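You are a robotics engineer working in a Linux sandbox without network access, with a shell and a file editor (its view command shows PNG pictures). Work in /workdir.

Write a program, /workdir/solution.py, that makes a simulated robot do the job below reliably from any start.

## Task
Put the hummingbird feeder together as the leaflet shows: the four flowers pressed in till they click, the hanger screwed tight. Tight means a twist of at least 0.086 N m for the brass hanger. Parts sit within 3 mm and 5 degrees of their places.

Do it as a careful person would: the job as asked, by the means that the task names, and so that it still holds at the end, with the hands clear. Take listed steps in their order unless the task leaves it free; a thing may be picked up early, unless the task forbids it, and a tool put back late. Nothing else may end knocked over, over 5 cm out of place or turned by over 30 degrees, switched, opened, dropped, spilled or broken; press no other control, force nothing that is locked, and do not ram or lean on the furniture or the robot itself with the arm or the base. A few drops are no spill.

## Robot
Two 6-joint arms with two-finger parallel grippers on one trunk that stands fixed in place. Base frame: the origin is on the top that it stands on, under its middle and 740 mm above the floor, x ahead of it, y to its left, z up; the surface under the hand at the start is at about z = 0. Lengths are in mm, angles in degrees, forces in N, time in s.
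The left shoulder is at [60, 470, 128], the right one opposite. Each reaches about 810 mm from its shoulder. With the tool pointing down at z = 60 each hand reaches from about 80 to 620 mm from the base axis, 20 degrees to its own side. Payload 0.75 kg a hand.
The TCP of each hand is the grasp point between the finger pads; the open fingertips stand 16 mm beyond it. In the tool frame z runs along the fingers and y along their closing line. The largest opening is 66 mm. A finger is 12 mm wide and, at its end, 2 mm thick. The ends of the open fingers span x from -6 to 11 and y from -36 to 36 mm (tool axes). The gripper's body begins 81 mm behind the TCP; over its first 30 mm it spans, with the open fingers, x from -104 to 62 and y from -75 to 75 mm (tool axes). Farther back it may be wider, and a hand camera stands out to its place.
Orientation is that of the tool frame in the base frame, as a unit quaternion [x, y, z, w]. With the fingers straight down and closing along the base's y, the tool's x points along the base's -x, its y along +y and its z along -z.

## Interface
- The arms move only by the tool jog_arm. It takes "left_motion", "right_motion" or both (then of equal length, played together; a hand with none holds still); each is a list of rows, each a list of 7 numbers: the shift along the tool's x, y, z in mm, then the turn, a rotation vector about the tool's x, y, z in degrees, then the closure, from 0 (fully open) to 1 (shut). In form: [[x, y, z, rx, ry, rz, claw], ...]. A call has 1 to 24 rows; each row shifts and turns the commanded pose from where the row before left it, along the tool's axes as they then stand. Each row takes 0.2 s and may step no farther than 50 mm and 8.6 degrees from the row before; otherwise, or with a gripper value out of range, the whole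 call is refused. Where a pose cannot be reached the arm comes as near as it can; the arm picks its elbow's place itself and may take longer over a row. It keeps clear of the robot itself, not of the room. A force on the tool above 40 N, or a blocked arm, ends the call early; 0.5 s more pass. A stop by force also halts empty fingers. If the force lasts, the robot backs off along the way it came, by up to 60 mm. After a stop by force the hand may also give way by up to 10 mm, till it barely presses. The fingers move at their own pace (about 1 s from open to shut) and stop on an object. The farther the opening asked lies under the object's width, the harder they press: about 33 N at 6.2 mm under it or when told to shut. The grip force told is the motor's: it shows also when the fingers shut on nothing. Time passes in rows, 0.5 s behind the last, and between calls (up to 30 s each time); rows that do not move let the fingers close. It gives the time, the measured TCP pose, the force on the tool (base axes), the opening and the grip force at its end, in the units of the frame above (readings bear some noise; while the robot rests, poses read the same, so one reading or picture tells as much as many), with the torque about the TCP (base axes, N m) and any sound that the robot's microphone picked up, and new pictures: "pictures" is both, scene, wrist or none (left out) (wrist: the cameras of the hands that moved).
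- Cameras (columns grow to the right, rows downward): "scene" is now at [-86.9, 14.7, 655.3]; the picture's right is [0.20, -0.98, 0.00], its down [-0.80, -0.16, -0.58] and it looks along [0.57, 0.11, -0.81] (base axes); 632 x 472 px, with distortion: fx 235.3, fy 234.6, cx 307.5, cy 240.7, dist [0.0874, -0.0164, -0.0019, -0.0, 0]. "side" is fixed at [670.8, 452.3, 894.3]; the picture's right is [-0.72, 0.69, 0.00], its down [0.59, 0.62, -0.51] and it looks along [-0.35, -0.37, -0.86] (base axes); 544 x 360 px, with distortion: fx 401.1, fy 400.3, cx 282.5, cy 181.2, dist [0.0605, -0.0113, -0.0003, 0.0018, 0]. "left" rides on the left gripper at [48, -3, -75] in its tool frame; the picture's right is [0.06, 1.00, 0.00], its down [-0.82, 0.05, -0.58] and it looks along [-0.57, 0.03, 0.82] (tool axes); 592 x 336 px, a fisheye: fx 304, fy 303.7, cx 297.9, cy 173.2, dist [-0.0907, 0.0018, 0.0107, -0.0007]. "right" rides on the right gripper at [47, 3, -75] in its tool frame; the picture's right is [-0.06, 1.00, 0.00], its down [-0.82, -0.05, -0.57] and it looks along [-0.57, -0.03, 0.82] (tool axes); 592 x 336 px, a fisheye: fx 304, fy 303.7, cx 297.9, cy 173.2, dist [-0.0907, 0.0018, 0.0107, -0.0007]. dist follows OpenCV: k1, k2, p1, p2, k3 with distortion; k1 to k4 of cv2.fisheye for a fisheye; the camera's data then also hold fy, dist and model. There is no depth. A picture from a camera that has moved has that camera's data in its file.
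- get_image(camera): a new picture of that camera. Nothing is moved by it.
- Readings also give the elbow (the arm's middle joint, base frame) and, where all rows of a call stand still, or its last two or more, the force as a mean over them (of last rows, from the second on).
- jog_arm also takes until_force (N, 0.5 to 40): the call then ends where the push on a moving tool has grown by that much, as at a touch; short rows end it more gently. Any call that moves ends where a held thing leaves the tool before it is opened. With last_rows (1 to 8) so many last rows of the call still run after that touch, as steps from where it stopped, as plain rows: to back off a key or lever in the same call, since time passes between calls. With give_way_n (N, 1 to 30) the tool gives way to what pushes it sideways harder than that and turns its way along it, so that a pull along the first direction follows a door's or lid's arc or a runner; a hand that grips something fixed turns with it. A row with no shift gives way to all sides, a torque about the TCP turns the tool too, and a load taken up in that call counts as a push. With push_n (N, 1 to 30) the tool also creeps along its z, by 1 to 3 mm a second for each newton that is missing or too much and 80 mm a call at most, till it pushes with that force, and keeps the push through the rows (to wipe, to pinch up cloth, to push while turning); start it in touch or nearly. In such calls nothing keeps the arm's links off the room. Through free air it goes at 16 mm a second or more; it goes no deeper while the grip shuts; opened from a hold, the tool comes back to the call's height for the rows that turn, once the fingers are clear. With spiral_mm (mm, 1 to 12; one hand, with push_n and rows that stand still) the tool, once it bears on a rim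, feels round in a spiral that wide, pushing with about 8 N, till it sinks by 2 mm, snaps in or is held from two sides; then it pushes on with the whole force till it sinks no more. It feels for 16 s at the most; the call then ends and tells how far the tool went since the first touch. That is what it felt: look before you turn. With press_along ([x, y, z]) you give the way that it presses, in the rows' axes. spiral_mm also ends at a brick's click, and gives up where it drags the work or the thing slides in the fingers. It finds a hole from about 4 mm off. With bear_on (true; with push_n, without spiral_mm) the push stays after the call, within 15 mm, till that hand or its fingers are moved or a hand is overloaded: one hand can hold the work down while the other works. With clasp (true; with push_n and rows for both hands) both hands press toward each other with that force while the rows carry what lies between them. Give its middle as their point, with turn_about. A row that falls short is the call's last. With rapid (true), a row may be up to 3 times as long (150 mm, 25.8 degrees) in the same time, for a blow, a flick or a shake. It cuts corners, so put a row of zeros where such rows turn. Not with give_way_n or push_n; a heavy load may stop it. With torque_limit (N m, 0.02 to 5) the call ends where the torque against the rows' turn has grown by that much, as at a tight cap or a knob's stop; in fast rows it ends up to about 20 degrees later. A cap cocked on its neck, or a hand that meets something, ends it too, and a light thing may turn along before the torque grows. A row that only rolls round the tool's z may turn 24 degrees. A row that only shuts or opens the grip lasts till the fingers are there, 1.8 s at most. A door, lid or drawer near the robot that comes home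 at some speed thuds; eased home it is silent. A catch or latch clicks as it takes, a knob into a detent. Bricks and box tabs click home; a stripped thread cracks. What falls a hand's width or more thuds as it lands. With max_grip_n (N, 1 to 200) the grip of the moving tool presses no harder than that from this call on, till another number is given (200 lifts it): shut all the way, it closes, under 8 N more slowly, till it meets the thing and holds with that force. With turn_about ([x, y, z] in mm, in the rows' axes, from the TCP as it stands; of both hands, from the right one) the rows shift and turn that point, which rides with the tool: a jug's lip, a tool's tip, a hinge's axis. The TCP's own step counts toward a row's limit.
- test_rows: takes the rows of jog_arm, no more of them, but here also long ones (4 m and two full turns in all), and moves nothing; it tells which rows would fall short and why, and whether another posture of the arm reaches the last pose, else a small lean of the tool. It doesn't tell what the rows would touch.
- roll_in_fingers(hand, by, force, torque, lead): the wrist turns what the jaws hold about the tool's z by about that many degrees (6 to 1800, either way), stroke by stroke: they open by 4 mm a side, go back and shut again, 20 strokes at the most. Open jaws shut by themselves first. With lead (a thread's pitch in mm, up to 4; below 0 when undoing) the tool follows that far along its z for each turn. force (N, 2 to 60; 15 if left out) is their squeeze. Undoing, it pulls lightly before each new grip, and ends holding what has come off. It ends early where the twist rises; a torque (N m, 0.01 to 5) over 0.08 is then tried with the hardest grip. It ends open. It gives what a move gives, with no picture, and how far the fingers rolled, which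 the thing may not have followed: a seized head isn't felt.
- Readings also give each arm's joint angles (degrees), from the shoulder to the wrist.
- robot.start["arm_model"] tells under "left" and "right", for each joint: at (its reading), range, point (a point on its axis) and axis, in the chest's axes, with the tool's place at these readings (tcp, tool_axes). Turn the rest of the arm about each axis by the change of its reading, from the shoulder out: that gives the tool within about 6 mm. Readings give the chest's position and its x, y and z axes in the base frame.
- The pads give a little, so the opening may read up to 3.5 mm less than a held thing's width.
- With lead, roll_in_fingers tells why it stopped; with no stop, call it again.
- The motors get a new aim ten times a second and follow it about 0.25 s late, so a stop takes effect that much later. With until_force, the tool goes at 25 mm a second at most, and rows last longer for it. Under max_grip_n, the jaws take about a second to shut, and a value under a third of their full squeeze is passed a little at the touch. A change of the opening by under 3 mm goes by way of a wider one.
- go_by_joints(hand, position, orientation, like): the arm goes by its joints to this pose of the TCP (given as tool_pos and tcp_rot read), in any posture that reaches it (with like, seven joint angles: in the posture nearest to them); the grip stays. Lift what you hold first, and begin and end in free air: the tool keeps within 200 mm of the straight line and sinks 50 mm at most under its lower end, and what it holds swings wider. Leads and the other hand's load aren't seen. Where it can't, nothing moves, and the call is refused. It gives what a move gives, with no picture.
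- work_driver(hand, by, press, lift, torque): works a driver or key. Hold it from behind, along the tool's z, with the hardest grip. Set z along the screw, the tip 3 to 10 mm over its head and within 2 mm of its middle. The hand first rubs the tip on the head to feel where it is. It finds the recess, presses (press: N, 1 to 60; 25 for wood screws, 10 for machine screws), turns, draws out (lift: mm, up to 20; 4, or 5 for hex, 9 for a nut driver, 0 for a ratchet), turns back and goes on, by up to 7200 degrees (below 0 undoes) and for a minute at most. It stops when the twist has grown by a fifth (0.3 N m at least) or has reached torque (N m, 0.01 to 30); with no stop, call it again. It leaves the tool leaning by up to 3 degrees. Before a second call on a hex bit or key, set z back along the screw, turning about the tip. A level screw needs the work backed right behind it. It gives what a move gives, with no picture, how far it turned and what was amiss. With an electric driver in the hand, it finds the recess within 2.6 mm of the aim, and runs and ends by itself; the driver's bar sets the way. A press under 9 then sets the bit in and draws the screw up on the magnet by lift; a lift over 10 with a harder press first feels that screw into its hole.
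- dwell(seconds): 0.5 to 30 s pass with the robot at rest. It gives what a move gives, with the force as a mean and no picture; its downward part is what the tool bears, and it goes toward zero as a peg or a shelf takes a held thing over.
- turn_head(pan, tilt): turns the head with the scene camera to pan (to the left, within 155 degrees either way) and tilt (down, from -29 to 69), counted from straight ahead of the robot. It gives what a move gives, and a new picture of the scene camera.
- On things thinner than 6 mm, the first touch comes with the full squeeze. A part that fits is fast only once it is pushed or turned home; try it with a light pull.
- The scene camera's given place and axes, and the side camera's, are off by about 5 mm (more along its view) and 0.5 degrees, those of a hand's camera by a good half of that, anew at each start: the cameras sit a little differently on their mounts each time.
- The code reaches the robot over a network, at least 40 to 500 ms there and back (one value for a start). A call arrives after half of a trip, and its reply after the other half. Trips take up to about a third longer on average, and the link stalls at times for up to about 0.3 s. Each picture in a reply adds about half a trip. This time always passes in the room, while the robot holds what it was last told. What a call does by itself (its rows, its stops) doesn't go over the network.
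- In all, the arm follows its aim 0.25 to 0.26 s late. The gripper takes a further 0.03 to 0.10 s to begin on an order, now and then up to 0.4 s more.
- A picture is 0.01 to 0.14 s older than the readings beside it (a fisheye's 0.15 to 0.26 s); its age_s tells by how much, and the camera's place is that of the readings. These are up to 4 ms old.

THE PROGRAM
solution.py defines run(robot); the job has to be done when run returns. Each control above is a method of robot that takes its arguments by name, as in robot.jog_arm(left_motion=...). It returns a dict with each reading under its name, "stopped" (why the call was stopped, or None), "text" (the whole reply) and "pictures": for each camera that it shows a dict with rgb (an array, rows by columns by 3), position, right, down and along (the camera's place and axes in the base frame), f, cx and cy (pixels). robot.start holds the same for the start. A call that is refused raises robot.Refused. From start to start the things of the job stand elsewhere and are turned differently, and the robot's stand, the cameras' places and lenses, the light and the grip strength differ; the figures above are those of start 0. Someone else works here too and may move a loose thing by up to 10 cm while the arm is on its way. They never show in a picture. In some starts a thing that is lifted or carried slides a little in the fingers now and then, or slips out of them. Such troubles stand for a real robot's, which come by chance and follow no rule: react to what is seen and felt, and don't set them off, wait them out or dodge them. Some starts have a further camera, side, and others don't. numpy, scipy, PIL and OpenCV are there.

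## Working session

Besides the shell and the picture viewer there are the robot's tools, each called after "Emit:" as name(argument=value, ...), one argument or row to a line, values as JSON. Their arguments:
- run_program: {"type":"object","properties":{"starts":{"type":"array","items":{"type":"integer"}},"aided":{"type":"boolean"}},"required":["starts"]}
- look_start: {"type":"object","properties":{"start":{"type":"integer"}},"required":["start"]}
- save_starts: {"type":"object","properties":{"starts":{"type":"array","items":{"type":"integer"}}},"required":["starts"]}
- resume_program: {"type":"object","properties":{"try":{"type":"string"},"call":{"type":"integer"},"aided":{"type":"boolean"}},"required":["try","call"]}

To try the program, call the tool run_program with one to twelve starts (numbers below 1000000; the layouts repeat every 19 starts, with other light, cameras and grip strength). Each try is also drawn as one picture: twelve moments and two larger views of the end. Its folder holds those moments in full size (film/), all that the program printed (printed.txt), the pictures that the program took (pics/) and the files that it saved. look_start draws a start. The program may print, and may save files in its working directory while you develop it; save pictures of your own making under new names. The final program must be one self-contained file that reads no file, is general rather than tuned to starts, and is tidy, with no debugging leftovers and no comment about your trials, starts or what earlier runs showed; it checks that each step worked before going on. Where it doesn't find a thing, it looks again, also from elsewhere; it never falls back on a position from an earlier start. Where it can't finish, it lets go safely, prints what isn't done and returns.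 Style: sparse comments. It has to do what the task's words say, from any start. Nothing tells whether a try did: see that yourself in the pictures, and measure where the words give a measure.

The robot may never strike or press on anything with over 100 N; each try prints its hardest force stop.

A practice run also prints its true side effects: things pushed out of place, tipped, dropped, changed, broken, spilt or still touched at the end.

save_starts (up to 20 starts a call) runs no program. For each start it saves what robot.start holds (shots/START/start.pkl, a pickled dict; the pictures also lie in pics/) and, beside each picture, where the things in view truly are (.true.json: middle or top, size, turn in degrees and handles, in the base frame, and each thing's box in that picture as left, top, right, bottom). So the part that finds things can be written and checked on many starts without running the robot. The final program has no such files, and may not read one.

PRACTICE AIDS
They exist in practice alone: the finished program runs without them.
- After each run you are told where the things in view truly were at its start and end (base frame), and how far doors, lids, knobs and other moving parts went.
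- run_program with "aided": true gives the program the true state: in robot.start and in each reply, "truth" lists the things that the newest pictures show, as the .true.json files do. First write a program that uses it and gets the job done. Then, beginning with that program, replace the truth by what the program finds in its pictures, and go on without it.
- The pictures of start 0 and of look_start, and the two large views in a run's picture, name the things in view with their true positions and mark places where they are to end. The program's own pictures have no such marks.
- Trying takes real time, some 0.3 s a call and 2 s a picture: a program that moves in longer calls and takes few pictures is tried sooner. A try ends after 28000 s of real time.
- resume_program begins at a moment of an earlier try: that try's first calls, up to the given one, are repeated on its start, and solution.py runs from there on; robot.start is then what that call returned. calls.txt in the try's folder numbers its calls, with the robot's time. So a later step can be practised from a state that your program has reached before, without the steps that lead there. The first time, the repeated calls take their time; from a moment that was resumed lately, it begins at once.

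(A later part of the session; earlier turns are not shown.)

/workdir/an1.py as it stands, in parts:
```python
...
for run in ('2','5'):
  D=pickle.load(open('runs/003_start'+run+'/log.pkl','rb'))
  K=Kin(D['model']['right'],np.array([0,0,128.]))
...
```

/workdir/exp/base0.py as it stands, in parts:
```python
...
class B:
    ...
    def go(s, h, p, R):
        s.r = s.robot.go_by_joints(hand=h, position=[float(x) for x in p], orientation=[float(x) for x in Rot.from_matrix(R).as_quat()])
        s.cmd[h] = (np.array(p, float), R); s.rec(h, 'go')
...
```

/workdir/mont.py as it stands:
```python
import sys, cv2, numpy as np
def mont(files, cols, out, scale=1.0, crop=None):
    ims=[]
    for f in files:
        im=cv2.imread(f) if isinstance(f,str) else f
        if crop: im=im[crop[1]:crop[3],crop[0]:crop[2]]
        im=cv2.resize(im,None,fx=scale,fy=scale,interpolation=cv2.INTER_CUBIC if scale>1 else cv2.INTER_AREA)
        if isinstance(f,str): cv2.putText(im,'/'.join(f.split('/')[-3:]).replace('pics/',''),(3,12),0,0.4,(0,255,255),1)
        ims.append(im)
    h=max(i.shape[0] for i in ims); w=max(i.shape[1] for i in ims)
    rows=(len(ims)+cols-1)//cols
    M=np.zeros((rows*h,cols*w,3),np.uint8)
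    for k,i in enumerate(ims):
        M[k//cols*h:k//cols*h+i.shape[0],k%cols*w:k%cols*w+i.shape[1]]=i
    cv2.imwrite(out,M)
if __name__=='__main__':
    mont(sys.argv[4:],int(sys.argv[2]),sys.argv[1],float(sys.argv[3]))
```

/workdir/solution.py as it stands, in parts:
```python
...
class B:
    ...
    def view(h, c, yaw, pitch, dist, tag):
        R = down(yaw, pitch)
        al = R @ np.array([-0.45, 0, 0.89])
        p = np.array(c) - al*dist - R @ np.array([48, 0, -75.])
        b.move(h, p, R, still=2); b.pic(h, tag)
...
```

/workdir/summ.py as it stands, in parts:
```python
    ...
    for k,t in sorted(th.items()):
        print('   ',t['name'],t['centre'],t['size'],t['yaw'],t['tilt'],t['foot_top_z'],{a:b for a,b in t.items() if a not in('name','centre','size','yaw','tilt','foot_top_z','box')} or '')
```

View /workdir/v/a.png

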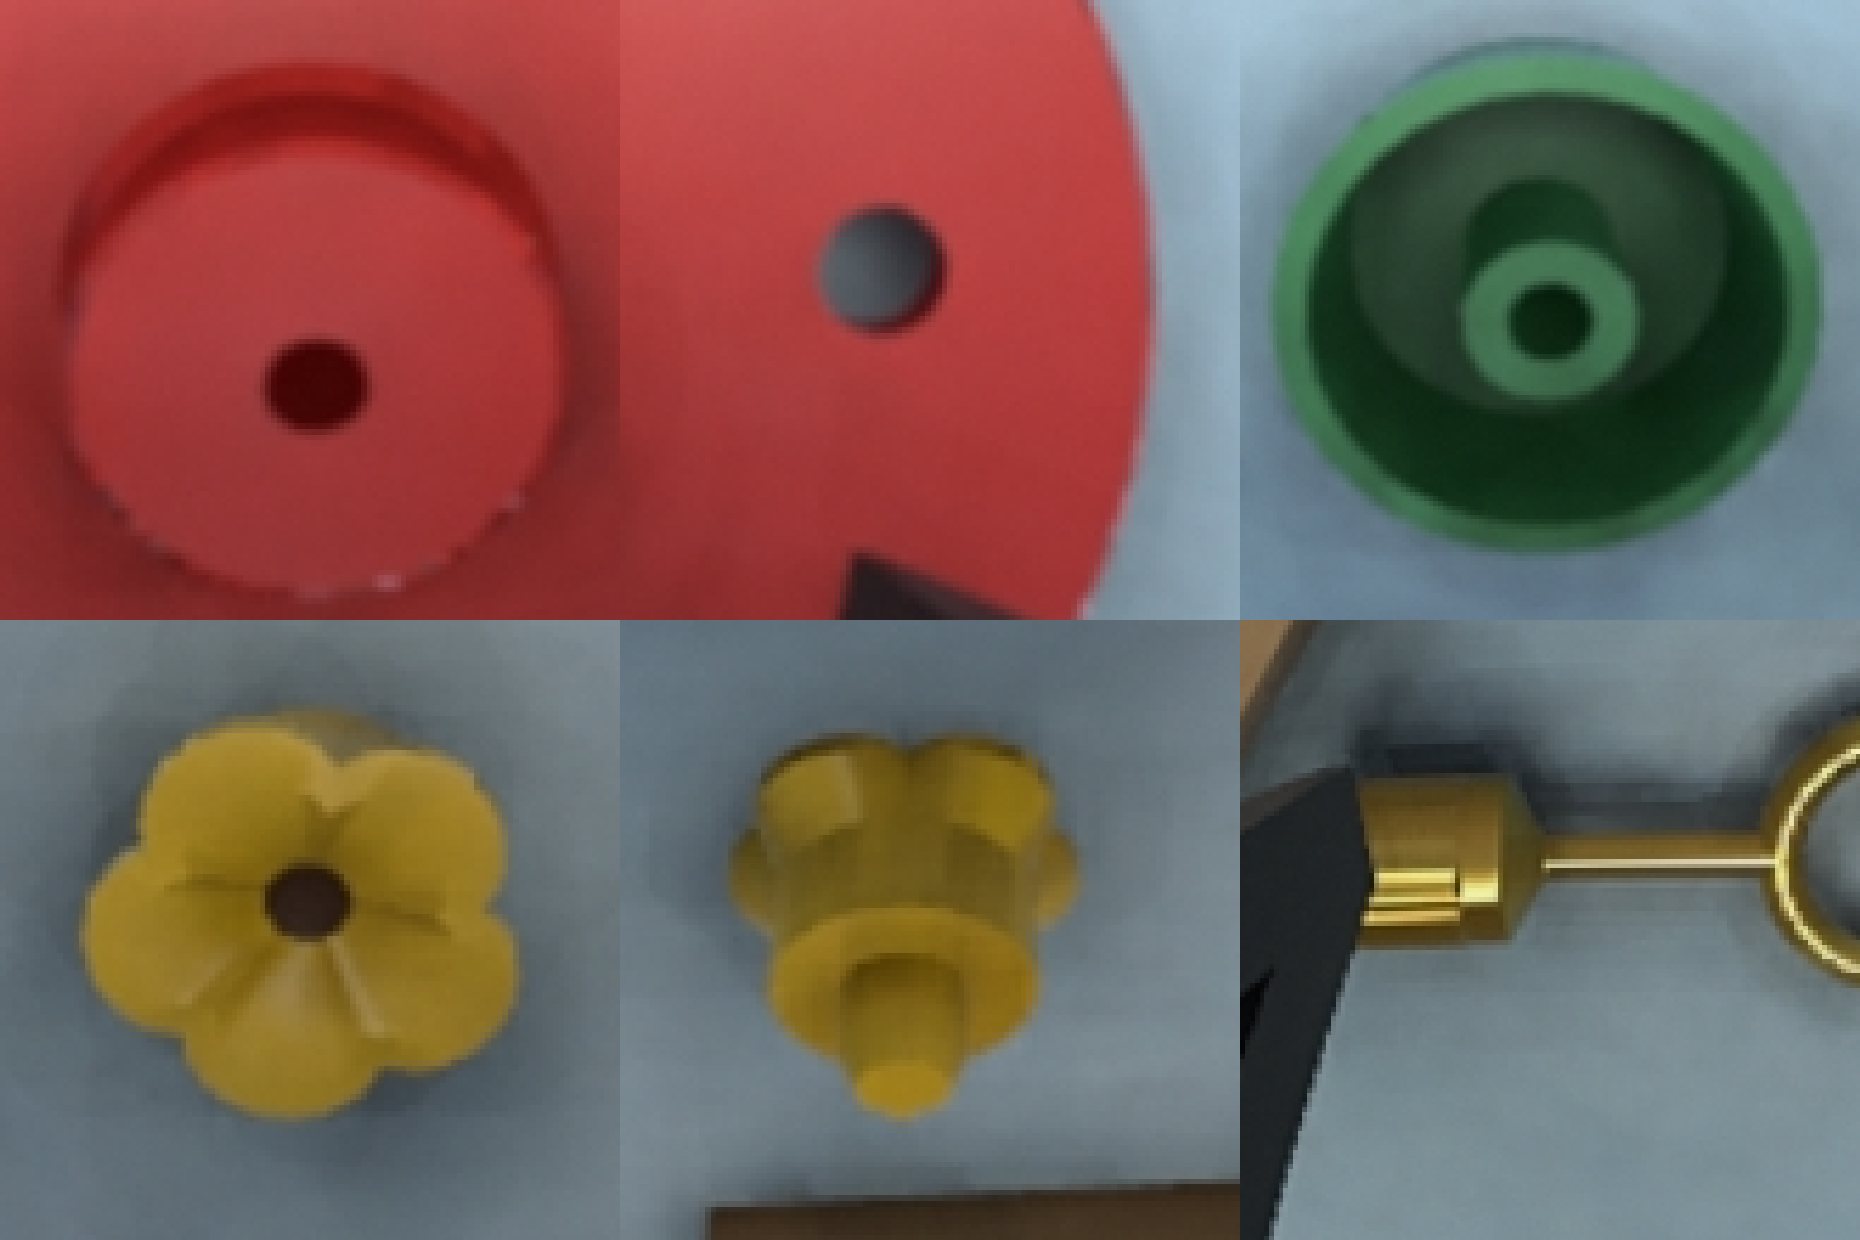

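```bash
cd /workdir; mkdir -p src; cat > src/a_geom.py <<'E'
"""Assembles the hummingbird feeder: cover, four flowers, ant guard cup, brass hanger."""
import itertools

import cv2
import numpy as np
from scipy import ndimage
from scipy.spatial.transform import Rotation

EX, EY, UP = np.eye(3)


# ---------------------------------------------------------------- geometry

def norm(v):
    return np.linalg.norm(v, axis=-1)


def unit(v):
    v = np.asarray(v, float)
    return v / (norm(v)[..., None] + 1e-12)


def turn(axis, degrees):
    return Rotation.from_rotvec(unit(axis) * np.radians(degrees)).as_matrix()


def exp(rotvec):
    return Rotation.from_rotvec(rotvec).as_matrix()


def log(R):
    return Rotation.from_matrix(R).as_rotvec()


def angle(a, b):
    return np.degrees(np.arccos(np.clip(unit(a) @ unit(b), -1, 1)))


def swing(a, b):
    """The smallest rotation that takes direction a to direction b."""
    axis = np.cross(a, b)
    if norm(axis) < 1e-9:
        axis = np.cross(a, [0.6, 0.7, 0.39])
    return turn(axis, angle(a, b))


def heading(v):
    return np.degrees(np.arctan2(v[1], v[0]))


def level(degrees):
    return turn(UP, degrees)[:, 0]


def wrap(degrees, period=360):
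    return (degrees + period / 2) % period - period / 2


class Pose:
    def __init__(self, p=(0, 0, 0), R=None):
        self.p = np.array(p, float)
        self.R = np.eye(3) if R is None else np.array(R, float)

    def __mul__(self, other):
        return Pose(self(other.p), self.R @ other.R)

    def __call__(self, points):
        return np.asarray(points, float) @ self.R.T + self.p

    def inv(self):
        return Pose(-self.R.T @ self.p, self.R.T)

    def shifted(self, by):
        return Pose(self.p + by, self.R)

    def turned(self, R, about):
        return Pose(about + R @ (self.p - about), R @ self.R)

    def error_to(self, other):
        return np.r_[other.p - self.p, log(other.R @ self.R.T)]

    def moved(self, step):
        return Pose(self.p + step[:3], exp(step[3:]) @ self.R)

    @property
    def axis(self):
        return self.R[:, 2]


def circle(r, z=0.0, n=48, at=(0, 0)):
    a = np.arange(n) * 2 * np.pi / n
    return np.c_[at[0] + r * np.cos(a), at[1] + r * np.sin(a), np.full(n, z)]


def lathe(*profile, n=48):
    return np.vstack([circle(r, z, n) for r, z in profile])


def rod(a, b, n):
    return np.linspace(np.array(a, float), np.array(b, float), n)
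E
cat > src/b_vision.py <<'E'


# ---------------------------------------------------------------- pictures

# Linear colour measures that fall off where a part of that colour ends.
CHANNELS = {'red': (1, -1, 0), 'green': (-0.5, 1, -0.5), 'yellow': (-0.3, 1, -0.85), 'dark': (-0.2, -0.3, -0.5)}


class View:
    """A picture with its camera's pose, and a mask of the pixels that tell nothing."""

    def __init__(self, picture, pose=None):
        self.rgb = picture['rgb'].astype(np.float32)
        self.f = np.array([picture['f'], picture.get('fy', picture['f'])])
        self.centre = np.array([picture['cx'], picture['cy']])
        self.dist = np.r_[picture.get('dist', []), np.zeros(5)][:5]
        self.fisheye = picture.get('model') == 'fisheye'
        axes = np.array([picture['right'], picture['down'], picture['along']]).T
        self.pose = pose or Pose(picture['position'], Rotation.from_matrix(axes).as_matrix())
        self.hidden = np.zeros(self.rgb.shape[:2], np.uint8)
        self.light = float(np.percentile(self.rgb.max(axis=2), 80))
        self.cache = {}

    def project(self, points):
        return self.pixels(self.pose.inv()(points))

    def pixels(self, rays):
        x, y, z = np.moveaxis(rays, -1, 0)
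        k = self.dist
        if self.fisheye:
            r = np.hypot(x, y) + 1e-12
            t = np.minimum(np.arctan2(r, z), 1.6)
            s = t * np.polyval([k[3], k[2], k[1], k[0], 1], t * t) / r
            return np.stack([x * s, y * s], -1) * self.f + self.centre
        z = np.maximum(z, 1e-3)
        x, y = x / z, y / z
        r2 = np.minimum(x * x + y * y, 3)
        s = np.polyval([k[4], k[1], k[0], 1], r2)
        return np.stack([x * s + 2 * k[2] * x * y + k[3] * (r2 + 2 * x * x),
                         y * s + 2 * k[3] * x * y + k[2] * (r2 + 2 * y * y)], -1) * self.f + self.centre

    def rays(self, uv):
        m = ((np.asarray(uv, float) - self.centre) / self.f).reshape(-1, 1, 2)
        if self.fisheye:
            m = cv2.fisheye.undistortPoints(m, np.eye(3), self.dist[:4])
        else:
            m = cv2.undistortPoints(m, np.eye(3), self.dist)
        rays = unit(np.c_[m[:, 0], np.ones(len(m))]) @ self.pose.R.T
        return rays.reshape(np.shape(uv)[:-1] + (3,))

    def on_plane(self, uv, z):
        rays = self.rays(uv)
        return self.pose.p + rays * ((z - self.pose.p[2]) / np.minimum(rays[..., 2:], -0.02))

    def channel(self, colour):
        if colour not in self.cache:
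            self.cache[colour] = self.rgb @ np.float32(CHANNELS[colour]) / self.light
        return self.cache[colour]

    def mask(self, colour):
        if (colour, 'mask') not in self.cache:
            r, g, b = np.moveaxis(cv2.GaussianBlur(self.rgb, (0, 0), 0.6), -1, 0)
            floor = 0.05 * self.light
            if colour == 'red':
                found = (r > 1.9 * g + floor) & (r > 1.6 * b + floor)
            elif colour == 'green':
                found = (g > 1.15 * r + floor / 2) & (g > 1.1 * b + floor / 2)
            else:
                found = (g > 1.75 * b + floor) & (g > 0.56 * r) & (r > 0.95 * g)
            self.cache[colour, 'mask'] = found.astype(np.uint8)
        return self.cache[colour, 'mask']

    def sample(self, image, uv, outside=0):
        uv = np.float32(uv).reshape(len(uv), -1, 2)
        values = cv2.remap(image, uv, None, cv2.INTER_LINEAR, borderMode=cv2.BORDER_CONSTANT, borderValue=outside)
        return values[:, 0] if uv.shape[1] == 1 else values

    def shows(self, uv):
        return self.sample(self.hidden, uv, outside=255) == 0

    def hide(self, points, margin=2, mask=None):
        mask = self.hidden if mask is None else mask
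        uv = np.clip(self.project(points), -3000, 3000)
        hull = cv2.convexHull(np.int32(np.round(uv)))
        cv2.fillConvexPoly(mask, hull, 255)
        if margin:
            cv2.polylines(mask, [hull], True, 255, 2 * margin + 1)


class Shape:
    """A part's model: convex pieces and tubes give its outline, rims are round edges within it."""

    def __init__(self, colour, hulls=(), tubes=(), rims=()):
        self.colour, self.hulls, self.tubes, self.rims = colour, list(hulls), list(tubes), list(rims)
        self.points = np.vstack(self.hulls + [line for line, _ in self.tubes])
        self.middle = (self.points.min(axis=0) + self.points.max(axis=0)) / 2

    def edges(self, eye, step):
        """Edge points seen from the eye, about step radians apart, and their outward normals."""
        look = swing(UP, self.middle - eye)
        found, fences = [], []
        for hull in self.hulls:
            local = (hull - eye) @ look
            corners = hull[cv2.convexHull(np.float32(1e3 * local[:, :2] / local[:, 2:]), returnPoints=False)[:, 0]]
            after = np.roll(corners, -1, axis=0)
            normals = np.cross(unit(after - eye), unit(corners - eye))
            ends = np.cumsum(norm(normals))
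            at = np.arange(step / 2, ends[-1], step)
            k = np.searchsorted(ends, at)
            back = ((ends[k] - at) / norm(normals)[k])[:, None]
            fences.append(unit(normals))
            found.append((after[k] + back * (corners[k] - after[k]), fences[-1][k]))
        for line, radius in self.tubes:
            every = max(1, int(step * norm(line[0] - eye) / norm(line[1] - line[0]) + 0.5))
            side = unit(np.cross(np.gradient(line, axis=0), line - eye))[::every]
            found += [(line[::every] + radius * s, s) for s in (side, -side)]
        points, normals = (np.vstack(x) for x in zip(*found))
        beside = unit(unit(points - eye) + 0.15 * step * normals)
        free = np.ones(len(points), bool)
        for fence in fences:
            free &= (beside @ fence.T).max(axis=1) > 0
        for line, radius in self.tubes:
            free &= (beside @ unit(line - eye).T < np.cos(radius / norm(line - eye))).all(axis=1)
        found = [(points[free], normals[free])]
        for x, y, z, radius, outward, depth in self.rims:
            if eye[2] - z > 0.3 * norm(eye - [x, y, z]):
                radial = circle(1, n=max(10, int(2 * np.pi * radius / norm(eye - [x, y, z]) / step)))
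                ring = [x, y, z] + radius * radial
                ring[:, 2] -= depth * (((eye - ring) * radial).sum(axis=1) < 0)
                found.append((ring, outward * unit(np.cross(np.cross(UP, radial), eye - ring))))
        return tuple(np.vstack(x) for x in zip(*found))


def find_edges(view, shape, pose, reach, step, hidden):
    """Model edge points, their normals, and how many pixels off the picture has them (nan if nowhere)."""
    camera = pose.inv() * view.pose
    f = view.f[0]
    points, normals = shape.edges(camera.p, step / f)
    offsets = np.arange(-reach - 2.5, reach + 2.6, 0.5)
    uv = view.pixels((unit(points - camera.p)[:, None] + normals[:, None] * offsets[:, None] / f) @ camera.R)
    blind = view.sample(hidden, uv, outside=255) > 0
    seen = ~blind[:, len(offsets) // 2 - 3:len(offsets) // 2 + 4].any(axis=1)
    if not seen.any():
        return points[seen], normals[seen], np.zeros(0)
    profile = view.sample(view.channel(shape.colour), uv[seen])
    drop = np.zeros_like(profile)
    drop[:, 2:-2] = profile[:, :-4] - profile[:, 4:]
    usable = ~ndimage.maximum_filter1d(blind[seen], 7, axis=1) & (abs(offsets) <= reach)
    if shape.colour != 'dark':
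        coloured = view.sample(view.mask(shape.colour) * np.uint8(255), uv[seen]) > 60
        usable &= np.roll(ndimage.maximum_filter1d(coloured, 7, axis=1), 2, axis=1)
    usable &= drop >= ndimage.maximum_filter1d(drop, 3, axis=1)
    best = np.argmax(drop * usable / (1 + (offsets / reach) ** 2), axis=1)
    rows = np.arange(len(best))
    near = np.clip(best[:, None] + np.arange(-3, 4), 0, len(offsets) - 1)
    weight = np.maximum(drop[rows[:, None], near] - 0.5 * drop[rows, best][:, None], 0) + 1e-9
    off = (weight * offsets[near]).sum(axis=1) / weight.sum(axis=1)
    off[~usable[rows, best] | (drop[rows, best] < 0.04)] = np.nan
    return points[seen], normals[seen], off


class Fit:
    def __init__(self, pose, share=0.0, count=0, spread=9.0, info=None):
        self.pose, self.share, self.count, self.spread, self.info = pose, share, count, spread, info

    def good(self, share=0.6, count=20):
        return self.share >= share and self.count >= count


def fit(view, shape, guess, reach=10, slack=(15, 15, 15), tilt=6, spin=30, hidden=None, step=3):
    """Moves the model from the guess onto the picture's edges. Slack is in mm, tilt and spin in degrees."""
    hidden = view.hidden if hidden is None else hidden
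    along = np.outer(guess.axis, guess.axis)
    prior = np.zeros((6, 6))
    prior[:3, :3] = np.diag(1 / np.square(np.ones(3) * slack))
    prior[3:, 3:] = (np.eye(3) - along) / np.radians(tilt) ** 2 + along / np.radians(spin) ** 2
    centre = Pose(shape.middle)
    guess = guess * centre
    pose, result = guess, Fit(guess * centre.inv())
    for span in [r for r in (24, 24, 16, 10, 10, 6, 4) if r <= reach] + [3, 2, 2]:
        points, normals, off = find_edges(view, shape, pose * centre.inv(), span, step, hidden)
        ok = np.isfinite(off)
        if ok.sum() < 8:
            return Fit(guess * centre.inv())
        arms, normals, off = (points[ok] - shape.middle) @ pose.R.T, normals[ok] @ pose.R.T, off[ok]
        J = np.c_[normals, np.cross(arms, normals)] * (view.f[0] / norm(arms + pose.p - view.pose.p))[:, None]
        move, noise = np.zeros(6), max(0.5, span / 4)
        for scale in (2, 1, 0.7, 0.5):
            weight = 1 / (1 + ((off - J @ move) / (scale * span / 2.5)) ** 2) ** 2 / noise ** 2
            info = J.T @ (J * weight[:, None])
            move = np.linalg.solve(info + prior, J.T @ (weight * off) + prior @ pose.error_to(guess))
        pose = pose.moved(move)
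        miss = abs(off - J @ move)
        close = miss < 1
        result = Fit(pose * centre.inv(), close.sum() / len(ok), close.sum(), np.median(miss), info)
    return result
E
cat > shp.py <<'E'
exec(open('src/a_geom.py').read()); exec(open('src/b_vision.py').read())
import pickle, json, glob
np.set_printoptions(precision=2,suppress=True,linewidth=200)
def flower(P):
    pet=Pose([P['pr'],0,P['pz']],turn(EY,-P['pt']))(np.vstack([circle(1,0,32)*[P['pa'],P['pb'],0]+[0,0,z] for z in (-P['th'],P['th'])]))
    return Shape('yellow',[lathe((P['tip'],0),(P['sr'],P['sz']),(P['sr'],P['bz']),n=24),lathe((P['br'],P['bz']),(P['br2'],P['bt']),n=32)]+[pet@turn(UP,72*k).T for k in range(5)],rims=[(0,0,P['ez'],P['er'],-1,0)])
PF=dict(pr=8,pz=21,pt=22,pa=6.2,pb=6.2,th=.5,tip=3,sr=4,sz=3,bz=9,br=9.5,br2=9.5,bt=19,ez=21,er=2.6)
def hanger(P):
    ring=circle(P['R'],0,61)[:,[0,2,1]]+[0,0,P['rz']]
    return Shape('yellow',[lathe((P['br'],0),(P['br'],P['bz']),(P['sr'],P['cz']),n=32)],[(ring,P['r']),(rod([0,0,P['cz']],[0,0,P['rz']-P['R']],16),P['sr'])])
PH=dict(R=15.5,r=2.5,rz=65,br=9.5,bz=22,cz=26,sr=2.4)
def cover(P):
    return Shape('red',[lathe((P['R0'],0),(P['R'],P['z1']),(P['R2'],P['z']),n=120),lathe((P['br'],P['z']),(P['br'],P['H']))],rims=[(0,0,P['H'],P['hr'],-1,0)]+[(*(P['pr']*level(90*k))[:2],P['z'],P['pd'],-1,P['th']) for k in range(4)])
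PC=dict(R0=76.5,R=76.5,z1=8,R2=75.5,z=10,br=17,H=28,hr=3.5,pr=50,pd=5,th=2.5)
def cup(P):
    return Shape('green',[lathe((P['R0'],0),(P['R'],P['H']))],rims=[(0,0,P['H'],P['Ri'],-1,0),(0,0,P['sz'],P['so'],1,0),(0,0,P['sz'],P['si'],-1,0)])
PU=dict(R0=22,R=24,H=22,Ri=21.3,sz=22,so=7.5,si=3.5)
def basin(P):
    return Shape('red',[],[(circle(P['R'],P['z'],200),P['r'])]+[(rod([P['s0'],0,P['z']],[P['R']-3,0,P['z']],6)@turn(UP,60*k).T,P['sr']) for k in range(6)])
PB=dict(R=92.3,r=2.7,z=12,s0=78,sr=2.4)
def dark_mask(v):
    m=((v.rgb.max(2)<.42*v.light)&(v.rgb.max(2)-v.rgb.min(2)<.16*v.light)).astype(np.uint8)
    m=cv2.morphologyEx(m,cv2.MORPH_OPEN,np.ones((3,3)))
    n,l=cv2.connectedComponents(m); keep=np.unique(l[-3]); keep=keep[keep>0]
    return cv2.dilate(np.isin(l,keep).astype(np.uint8)*255,np.ones((5,5)))
def draw(v,shape,pose,size=300,hidden=None,box=None):
    X,D,off=find_edges(v,shape,pose,2,3,v.hidden if hidden is None else hidden)
    uv=v.project(pose(shape.points)); lo=np.maximum(uv.min(0)-12,0); hi=np.minimum(uv.max(0)+12,v.rgb.shape[1::-1]); c=(lo+hi)/2; w=max(20,(hi-lo).max())
    if box: c,w=np.array(box[:2]),box[2]
    s=size/w; M=np.array([[s,0,size/2-s*c[0]],[0,s,size/2-s*c[1]]])
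    im=cv2.warpAffine(v.rgb[...,::-1].astype(np.uint8),M,(size,size),flags=cv2.INTER_CUBIC)
    for p,o in zip(v.project(pose(X)),off):
        cv2.circle(im,tuple(np.int32((M@np.r_[p,1])*16)),14,(0,255,0) if abs(o)<1 else (255,0,255),-1,cv2.LINE_AA,4)
    return im
def calib(make,P,items,free,iters=5,**kw):
    from scipy.spatial import cKDTree
    P=dict(P); P0=dict(P)
    for it in range(iters):
        S=make(P); Sd=[make({**P,k:P[k]+.05}) for k in free]
        A=np.zeros((len(free),)*2); b=np.zeros(len(free)); st=[]
        for x in items:
            v=x['v']; F=fit(v,S,x['pose'],reach=4,**kw); x['pose']=F.pose; x['fit']=F
            if not F.good(.5): continue
            st.append((F.share,F.spread))
            X,D,off=find_edges(v,S,F.pose,3,2,v.hidden); ok=np.isfinite(off); X,D,off=X[ok],D[ok],off[ok]
            e=(F.pose.inv()*v.pose).p; f=v.f[0]; ray=unit(X-e)
            def dist(Sx):
                Y,N=Sx.edges(e,.7/f); _,k=cKDTree(np.c_[unit(Y-e)*f,N*3]).query(np.c_[ray*f,D*3])
                return -(N[k]*ray).sum(1)*f if 0 else ((unit(Y[k]-e)-ray)*N[k]).sum(1)*f
            d0=dist(S); Js=np.clip(np.array([(dist(s)-d0)/.05 for s in Sd]).T,-6,6)
            Jp=np.c_[D,np.cross(X-S.middle,D)]*(f/norm(X-e))[:,None]
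            w=1/(1+(off/.8)**2)**2
            pr=np.diag([1e-3]*3+[.25/np.radians(kw.get('tilt',6))**2]*2+[1])
            H=Jp.T@(Jp*w[:,None])+pr; C=Js.T@(Jp*w[:,None])
            A+=Js.T@(Js*w[:,None])-C@np.linalg.solve(H,C.T); b+=Js.T@(w*off)-C@np.linalg.solve(H,Jp.T@(w*off))
        d=np.linalg.solve(A+np.eye(len(free))*1.0,b)
        for k,x in zip(free,np.clip(d,-1.5,1.5)): P[k]=round(P[k]+x,2)
        print(it,len(st),np.mean(st,0),{k:float(P[k]) for k in free})
    print('sigma',dict(zip(free,np.sqrt(np.diag(np.linalg.inv(A+1e-3*np.eye(len(free))))).round(2).tolist())))
    return P
def items_of(runs,name,shape,period=None):
    out=[]
    for run in runs:
        D=pickle.load(open(run+'/log.pkl','rb'))
        for i,p in enumerate(D['pics']):
            v=View(p['pic']); v.hidden=dark_mask(v)
            for t in D['start']['truth']:
                if name not in t['name'] or t['tilt']: continue
                g=Pose([*t['centre'][:2],t['foot_top_z'][0]],turn(UP,t['yaw']))
                uv=v.project(g(shape.middle)); d=norm(g.p-v.pose.p)
                if not(100<uv[0]<490 and 15<uv[1]<320 and v.shows(uv[None])[0]) or d>(330 if 'basin' in name or 'cover' in name else 190): continue
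                out.append(dict(v=v,true=g,pose=g,p=p,run=run,i=i,D=D))
    return out
E
cat > t1.py <<'E'
exec(open('shp.py').read())
from mont import mont
import time
S=flower(PF)
it=items_of(['runs/005_start12','runs/005_start16'],'flower',S)
t=time.time()
for x in it:
    v=x['v']; n,l,st,c=cv2.connectedComponentsWithStats(v.mask('yellow')); uv=v.project(x['pose']([0,0,17]))
    k=1+np.argmin(norm(c[1:]-uv)+1e3*(st[1:,4]<200)); g=x['pose']; d=norm(g([0,0,17])-v.pose.p)
    g=g.shifted(v.pose.p+v.rays(c[k])*d-g([0,0,17]))
    Fs=[fit(v,S,g*Pose(R=turn(UP,a)),reach=6) for a in (0,24,48)]
    F=max(Fs,key=lambda F:F.share); x['pose']=F.pose
print(len(it),time.time()-t)
P=calib(flower,PF,it,['pr','pt','pb','th','bz','br','br2','ez','er','sr'],iters=7)
S=flower(P)
for x in it: print(x['i'],round(x['fit'].share,2),x['true'].error_to(x['pose'])*[1,1,1,57.3,57.3,57.3])
mont([draw(x['v'],S,x['pose']) for x in it[:18]],6,'v/a.png')
E
python3 t1.py
```

```text
36 0.7959556579589844
0 36 [0.7  0.35] {'pr': 7.92, 'pt': 20.5, 'pb': 6.4, 'th': 0.56, 'bz': 8.84, 'br': 9.54, 'br2': 9.59, 'ez': 19.96, 'er': 2.58, 'sr': 4.39}
1 36 [0.83 0.29] {'pr': 7.9, 'pt': 20.18, 'pb': 6.53, 'th': 0.59, 'bz': 8.79, 'br': 9.54, 'br2': 9.61, 'ez': 19.57, 'er': 2.62, 'sr': 4.47}
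2 36 [0.87 0.27] {'pr': 7.91, 'pt': 19.89, 'pb': 6.64, 'th': 0.62, 'bz': 8.7, 'br': 9.55, 'br2': 9.55, 'ez': 19.34, 'er': 2.66, 'sr': 4.49}
3 36 [0.87 0.24] {'pr': 7.9, 'pt': 19.51, 'pb': 6.7, 'th': 0.64, 'bz': 8.67, 'br': 9.57, 'br2': 9.55, 'ez': 19.21, 'er': 2.67, 'sr': 4.48}
4 36 [0.88 0.22] {'pr': 7.94, 'pt': 18.96, 'pb': 6.75, 'th': 0.67, 'bz': 8.53, 'br': 9.6, 'br2': 9.61, 'ez': 19.1, 'er': 2.69, 'sr': 4.54}
5 36 [0.88 0.21] {'pr': 7.96, 'pt': 18.37, 'pb': 6.77, 'th': 0.68, 'bz': 8.41, 'br': 9.59, 'br2': 9.63, 'ez': 19.03, 'er': 2.7, 'sr': 4.55}
6 36 [0.88 0.2 ] {'pr': 7.96, 'pt': 17.42, 'pb': 6.78, 'th': 0.69, 'bz': 8.32, 'br': 9.59, 'br2': 9.7, 'ez': 18.95, 'er': 2.7, 'sr': 4.56}
sigma {'pr': 0.06, 'pt': 0.49, 'pb': 0.03, 'th': 0.06, 'bz': 0.11, 'br': 0.06, 'br2': 0.14, 'ez': 0.06, 'er': 0.02, 'sr': 0.14}
31 0.9 [-3.91 -1.59  1.67  3.07  0.96 52.89]
32 0.92 [-2.92 -2.85  1.71  0.67  0.55 52.45]
33 0.93 [-4.29 -2.01  1.22  1.78  2.72 52.18]
34 0.82 [ 1.05 -6.02 -0.53  1.98  0.29 52.04]
35 0.93 [ -3.03  -0.72   1.61   1.19   1.39 -19.68]
36 0.92 [ -2.21  -0.17   1.56   3.43   1.91 -19.52]
37 0.94 [-3.6  -0.22  1.84  2.87  2.5  52.11]
38 0.84 [ 1.03 -5.95 -0.43  1.34  1.07 51.19]
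39 0.82 [-3.26 -4.    1.42  1.77  2.59 53.4 ]
40 0.9 [-2.92 -3.7   1.69  2.39  2.63 53.82]
41 0.92 [ -3.84  -3.4    1.73  -0.77   3.76 -18.49]
42 0.78 [  2.13  -6.39  -0.86   0.1    2.12 -20.16]
43 0.87 [-6.53 -3.49  0.85  1.01  1.98 52.15]
44 0.88 [ -4.62  -3.35   1.79   1.01   1.14 -20.15]
45 0.86 [ -7.43  -2.85   0.83   0.67   3.92 -19.41]
46 0.88 [-6.64 -4.45  0.04  2.13  2.99 52.05]
48 0.83 [-0.26 -1.72  5.3   2.22  1.14 52.78]
48 0.93 [-7.19 -3.29  1.41  2.47  2.68 53.58]
49 0.99 [ -1.     1.31   5.17   3.68   1.7  -19.84]
50 0.89 [ -1.62  -5.04   1.34   1.17   2.14 -18.79]
31 0.92 [-9.27  4.37  6.98  7.16  0.36 54.54]
32 0.91 [-5.96 -1.27  7.4   3.76  4.   54.85]
33 0.86 [-5.84  8.07  5.58  4.71 -1.82 54.27]
34 0.78 [ -6.21  -8.66   2.02   2.35   0.96 -18.35]
35 0.94 [-10.78  -8.17   6.34  -0.45   3.6  -19.46]
36 0.89 [-5.38 -6.36  7.32  1.67  2.99 52.62]
37 0.87 [-13.78  -4.73   5.62  -1.6    4.64 -19.65]
38 0.75 [  1.56 -11.24   2.5    2.38   1.5   50.47]
39 0.92 [-11.51  -0.99   5.28   5.51   3.66  54.08]
40 0.97 [ -7.1   -2.5    6.14   2.5    4.66 -17.32]
41 0.93 [-11.43   4.47   5.45   3.12   4.77 -17.66]
42 0.75 [ -4.84 -10.79   1.73   3.3    1.47  53.  ]
43 0.91 [ -9.4    5.23   6.5    4.07   2.61 -19.34]
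44 0.9 [ -5.24   1.28   6.52   3.35   1.77 -19.69]
45 0.84 [-6.91  9.36  6.13  3.88 -1.34 52.15]
46 0.86 [-6.92 -6.95  2.34  2.49 -0.25 52.76]
```

View /workdir/v/a.png

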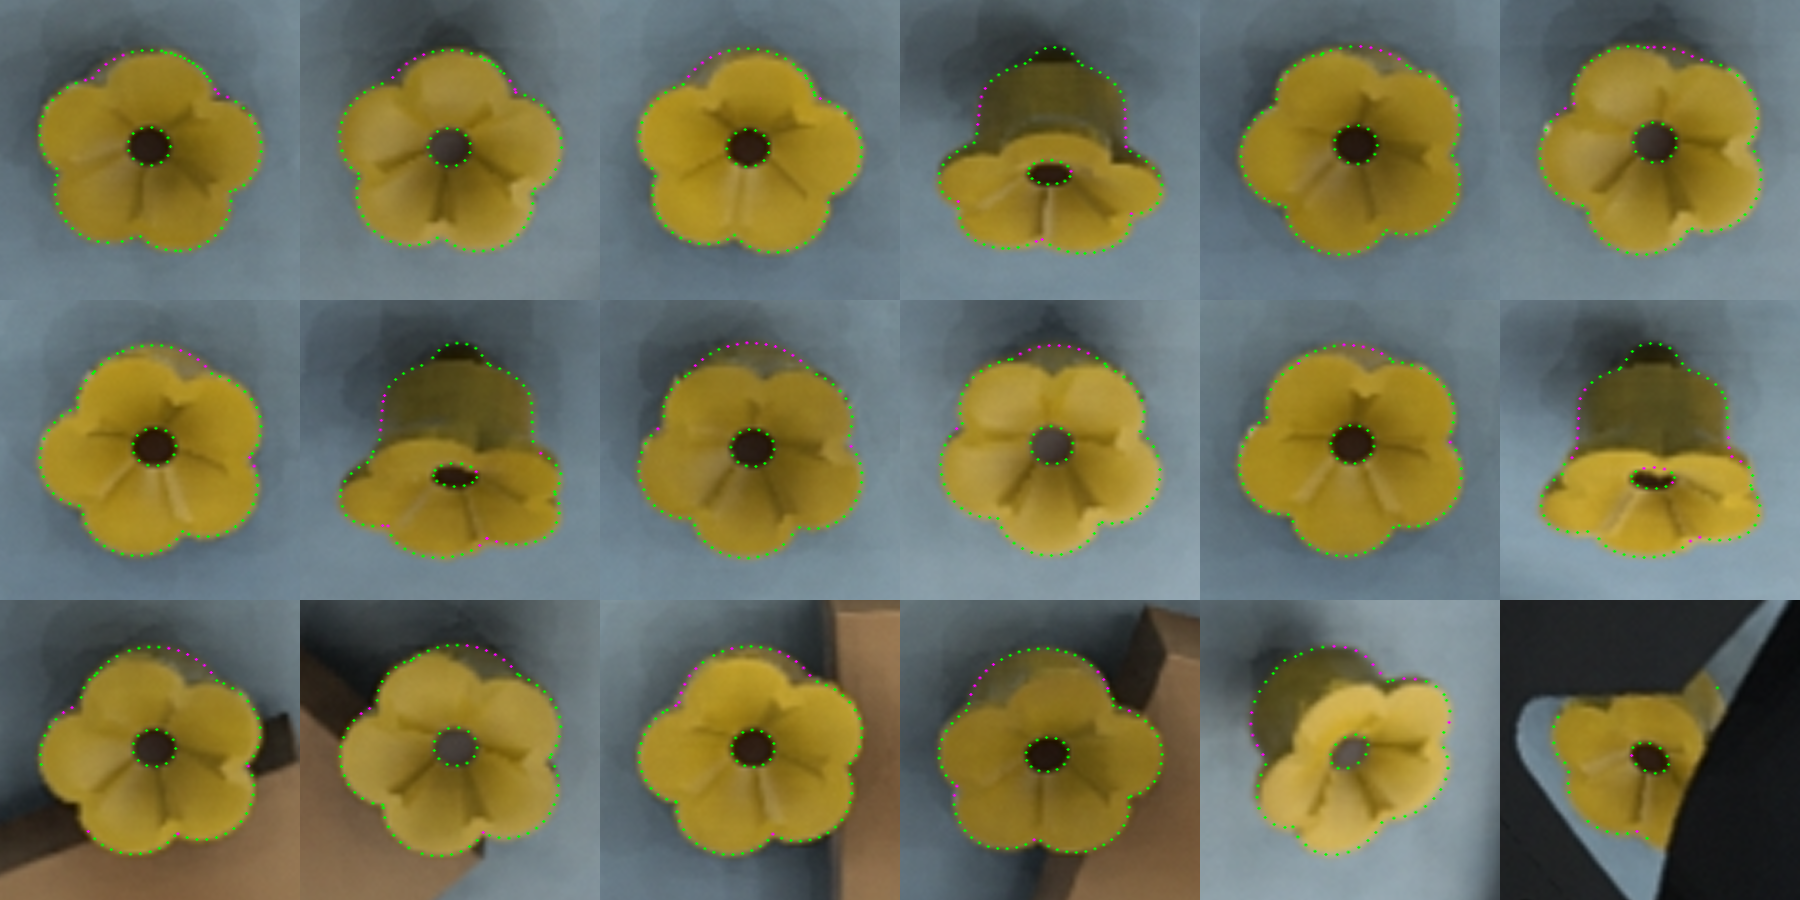

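```bash
cd /workdir
cat > src/c_arm.py <<'E'


# ---------------------------------------------------------------- arms

BAND = np.radians([0.3, 0.42, 0.42, 0.16, 0.15, 0.3])
SAG = np.radians([0.0, 0.0, 0.0, 0.0, 0.0, 0.0])
OPENING = 66.0


def about_z(a):
    c, s = np.cos(a), np.sin(a)
    return np.array([[c, -s, 0], [s, c, 0], [0, 0, 1]])


def about_y(a):
    c, s = np.cos(a), np.sin(a)
    return np.array([[c, 0, s], [0, 1, 0], [-s, 0, c]])


def hand_turn(yaw, lean=0.0):
    """Fingers down with the camera facing the way of yaw; lean swings the tips that way too."""
    return turn(UP, yaw) @ turn(EY, 180 - lean)


class Chain:
    """Nominal kinematics of one arm, with all joints at zero when it points straight up."""

    def __init__(self, model, chest):
        points = np.array(model['point']) + chest
        self.shoulder = points[1]
        upper = points[3] - points[1]
        bend = np.radians(angle(upper, UP) * np.sign(upper[:2] @ (points[5] - points[1])[:2]) - model['at'][1])
        self.upper = norm(upper) * about_y(bend)[:, 2]
        self.fore = norm(points[5] - points[3])
        self.hand = norm(np.array(model['tcp']) + chest - points[5])
        self.limits = np.radians(np.delete(model['range'], 2, axis=0)).T

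    def frames(self, q):
        R1 = about_z(q[0])
        R2 = R1 @ about_y(q[1])
        R3 = R2 @ about_y(q[2])
        R5 = R3 @ about_z(q[3]) @ about_y(q[4])
        elbow = self.shoulder + R2 @ self.upper
        wrist = elbow + self.fore * R3[:, 2]
        axes = np.array([UP, R1[:, 1], R1[:, 1], R3[:, 2], R5[:, 1], R5[:, 2]])
        points = np.array([self.shoulder, self.shoulder, elbow, wrist, wrist, wrist])
        return Pose(wrist + self.hand * R5[:, 2], R5 @ about_z(q[5])), axes, points

    def pose(self, q):
        return self.frames(q)[0]

    def jacobian(self, q, point=None):
        pose, axes, points = self.frames(q)
        return np.vstack([np.cross(axes, (pose.p if point is None else point) - points).T, axes.T])

    def gravity(self, q):
        """How heavily each joint is loaded, with 1 for the arm stretched out level."""
        pose, axes, points = self.frames(q)
        masses = ((points[1] + points[2]) / 2, 0.8, 2), ((points[2] + points[3]) / 2, 0.9, 4), ((points[3] + pose.p) / 2, 0.9, 6)
        load = sum(weight * np.cross(axes, place - points)[:, 2] * (np.arange(6) < joints) for place, weight, joints in masses)
        return load / [1, 1160, 495, 90, 90, 1]

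    def joints(self, pose, roll_near=0.0):
        """Joint angles for the pose; out of reach, those that point the stretched arm at it."""
        wrist = pose.p - self.hand * pose.axis - self.shoulder
        a, b, d = norm(self.upper), self.fore, norm(wrist)
        bend = np.arctan2(self.upper[0], self.upper[2])
        q = np.zeros(6)
        q[0] = np.arctan2(wrist[1], wrist[0])
        q[1] = np.arctan2(norm(wrist[:2]), wrist[2]) - np.arccos(np.clip((a * a + d * d - b * b) / (2 * a * d), -1, 1)) - bend
        q[2] = np.arccos(np.clip((d * d - a * a - b * b) / (2 * a * b), -1, 1)) + bend
        W = (about_z(q[0]) @ about_y(q[1] + q[2])).T @ pose.R
        q[3] = np.arctan2(W[1, 2], W[0, 2])
        q[4] = np.arccos(np.clip(W[2, 2], -1, 1))
        q[5] = roll_near + wrap(np.arctan2(W[2, 1], -W[2, 0]) - roll_near, 2 * np.pi)
        return q


class Arm:
    def __init__(self, robot, side):
        self.robot, self.side = robot, side
        self.chain = Chain(robot.start['arm_model'][side], np.array(robot.start['chest position']))
        self.q = np.zeros(6)
        self.claw = 0.0
        self.take(robot.start)
        self.rebase()

    def take(self, reply):
        self.reply = reply
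        self.read = Pose(reply[self.side + '_tool_pos'], Rotation.from_quat(reply[self.side + '_tcp_rot']).as_matrix())
        self.q = self.chain.joints(self.read)
        self.width = reply[self.side + '_grip_width']

    def rebase(self):
        self.aim = self.q + SAG * self.chain.gravity(self.q)
        self.play = np.zeros(6)

    def send(self, aims, wait=0, **options):
        """Runs the command through these joint angles, one to a row."""
        aims = list(aims) + [aims[-1] if len(aims) else self.aim] * wait
        for first in range(0, len(aims), 24):
            rows = []
            for aim in aims[first:first + 24]:
                step = self.chain.pose(self.aim).inv() * self.chain.pose(aim)
                rows.append([float(x) for x in (*step.p, *np.degrees(log(step.R)), self.claw)])
                self.play = np.clip(self.play + aim - self.aim, -BAND, BAND)
                self.aim = aim
            self.take(self.robot.jog_arm(**{self.side + '_motion': rows}, **options))
            if self.reply['stopped'] or 'out of reach' in self.reply['text']:
                self.rebase()
                return False
        return True

    def between(self, q0, q1, step, spin):
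        """Joint angles along a level arc about the shoulder from q0 to q1."""
        chain = self.chain
        a, b = chain.pose(q0), chain.pose(q1)
        ra, rb = a.p - chain.shoulder, b.p - chain.shoulder
        sweep = wrap(heading(rb) - heading(ra))
        rb, axis = turn(UP, -sweep) @ rb, turn(UP, -sweep) @ b.axis
        n = max(1, int(np.ceil(norm(b.p - a.p) / step)))
        while True:
            path = []
            for t in np.arange(1, n + 1) / n:
                around = turn(UP, t * sweep)
                q = chain.joints(Pose(chain.shoulder + around @ (ra + t * (rb - ra)),
                                      swing(UP, around @ (a.axis + t * (axis - a.axis)))))
                q[5] = q0[5] + t * (q1[5] - q0[5])
                path.append(q)
            path[-1] = q1
            poses = [a] + [chain.pose(q) for q in path]
            steps = np.array([p.error_to(r) for p, r in zip(poses, poses[1:])])
            excess = max(norm(steps[:, :3]).max() / min(1.3 * step, 48), np.degrees(norm(steps[:, 3:])).max() / spin)
            if excess <= 1 or n > 150:
                return path
            n = max(n + 1, int(n * excess))

    def aim_for(self, q):
        """The command that should bring the joints to q against sag and friction."""
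        change = q - self.q
        play = np.where(abs(change) > np.radians(0.04), BAND * np.sign(change), self.play)
        return self.aim + change + play - self.play + SAG * (self.chain.gravity(q) - self.chain.gravity(self.q))

    def go(self, q, step=35, spin=8.0, wait=0, **options):
        return self.send(self.between(self.aim, self.aim_for(q), step, spin), wait, **options)
E
cat > exp/logger.py <<'E'


import pickle


class Logged:
    def __init__(s, robot):
        s.robot, s.start, s.Refused, s.log, s.pics, s.tag, s.arms, s.last = robot, robot.start, robot.Refused, [], [], '', {}, robot.start

    def __getattr__(s, name):
        def call(**k):
            r = getattr(s.robot, name)(**k)
            if 'clock' in r:
                s.last = {a: b for a, b in r.items() if a != 'pictures'}
                s.log.append(dict(call=name, args=k, tag=s.tag, r=s.last, aim={h: a.aim.copy() for h, a in s.arms.items()}, play={h: a.play.copy() for h, a in s.arms.items()}))
            for h, p in (r.get('pictures') or {}).items():
                s.pics.append(dict(h=h, tag=s.tag, pic=p, truth=r.get('truth'), r=s.last, n=len(s.log), play={h: a.play.copy() for h, a in s.arms.items()}))
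            return r
        return call

    def save(s):
        pickle.dump(dict(log=s.log, pics=s.pics, start=s.start), open('log.pkl', 'wb'))
E
cat > exp/e4.py <<'E'


def run(robot):
    robot = Logged(robot)
    A = robot.arms = {h: Arm(robot, h) for h in ('left', 'right')}
    T = {}
    for t in robot.start['truth']:
        T.setdefault(t['name'], []).append(t)
    def to(a, p, R):
        a.go(a.chain.joints(Pose(p, R)))
    def view(a, c, dy, lean, dist, tag, side=0):
        az = heading(c - a.chain.shoulder)
        R = turn(level(az), side) @ hand_turn(az + dy, lean)
        p = c - R @ unit([-0.42, 0, 0.89]) * dist - R @ np.array([48, 0, -75.])
        q = a.chain.joints(Pose(p, R))
        if q[2] < np.radians(25) or q[4] < np.radians(12) or q[2] > np.radians(145):
            return
        robot.tag = tag
        if not a.go(q, wait=1, pictures='wrist'):
            print(tag, a.reply['text'])
    try:
        to(A['right'], [280, -330, 250], hand_turn(30))
        for h, names in (('left', (('feeder basin', 30, 210), ('feeder cover', 14, 175), ('ant guard cup', 11, 140))), ('right', (('feeder basin', 30, 210), ('brass hanger', 60, 150)))):
            a = A[h]
            for n, z, d in names:
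                c = np.r_[T[n][0]['centre'][:2], z]; az = heading(c - a.chain.shoulder)
                robot.tag = ''
                to(a, [*(c - 30 * level(az))[:2], 170], hand_turn(az))
                for dy, lean, side in ((0, 0, 0), (50, 0, 0), (110, -10, 0), (30, 20, 0), (0, 35, 0), (-40, 25, 0), (-60, 0, 0), (-120, -10, 0), (0, 0, 20), (0, 10, -20), (0, -20, 0)):
                    view(a, c, dy, lean, d, n, side)
                robot.tag = ''
                to(a, [*(c - 30 * level(az))[:2], 170], hand_turn(az))
            if h == 'right':
                for t in T['feeder flower']:
                    c = np.array(t['centre']); az = heading(c - a.chain.shoulder)
                    to(a, [*(c - 30 * level(az))[:2], 150], hand_turn(az))
                    for dy, lean in ((0, 0), (60, 25)):
                        view(a, c + [0, 0, 8], dy, lean, 130, 'flower')
                    to(a, [*(c - 30 * level(az))[:2], 150], hand_turn(az))
            robot.tag = ''
            to(a, [280, 330 * (1 if h == 'left' else -1), 250], hand_turn(0))
            for cl in (0.3, 0.6, 0.85, 1, 0):
                robot.tag = 'claw'; a.claw = cl; a.send([], 3, pictures='wrist')
        a = A['left']; rng = np.random.default_rng(1)
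        for i in range(30):
            robot.tag = 'wrist' if i < 20 else 'all'
            d = np.radians(rng.uniform(-.5, .5, 6)) * ([0, 0, 0, 1, 1, 0] if i < 20 else 1)
            q = a.q + d
            a.go(q)
            print(robot.tag, np.degrees(d).round(2), np.degrees(a.q - q).round(2), (a.read.p - a.chain.pose(q).p).round(1))
    finally:
        robot.save()
E
cat src/a_geom.py src/c_arm.py exp/logger.py exp/e4.py > solution.py
python3 - <<'E'
exec(open('solution.py').read())
import pickle
class R: start=pickle.load(open('shots/3/start.pkl','rb'))
for h in('left','right'):
    a=Arm(R,h); print(np.degrees(a.q).round(2),R.start[h+'_joint angles'],a.chain.upper,a.chain.fore,a.chain.hand,a.chain.pose(a.q).error_to(a.read), a.chain.gravity(a.q))
    print(len(a.between(a.q,a.chain.joints(Pose([280,-330 if h=='right' else 330,250],hand_turn(30))),35,8)))
E
```

```text
[-5.099e+01  1.215e+01  7.441e+01 -4.000e-02  9.466e+01 -5.076e+01] [51.0, 12.1, 0.0, 74.5, 0.1, 94.6, 50.8] [ 59.55492426   0.         300.00673492] 300.0268987940914 199.74526277236214 [ 0.00000000e+00 -8.52651283e-14 -2.27373675e-13 -1.37916319e-16
 -1.16986866e-16 -3.77555502e-17] [ 0.00000000e+00 -5.77026614e-01 -8.12917111e-01 -7.62473769e-04
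  2.12169839e-02 -3.49720253e-16]
6
[52.4  18.44 65.43  0.   97.44 51.94] [52.4, 18.4, 0.0, 65.5, 0.1, 97.4, 51.9] [ 59.57203227   0.         299.99352155] 300.03683107245354 199.7517208937135 [-5.68434189e-14  2.84217094e-14 -1.70530257e-13  6.73751428e-17
 -5.30916086e-17 -1.03246361e-16] [ 0.00000000e+00 -6.32535113e-01 -8.09461717e-01  1.85372605e-05
  2.27720501e-02  3.12250226e-18]
7
```

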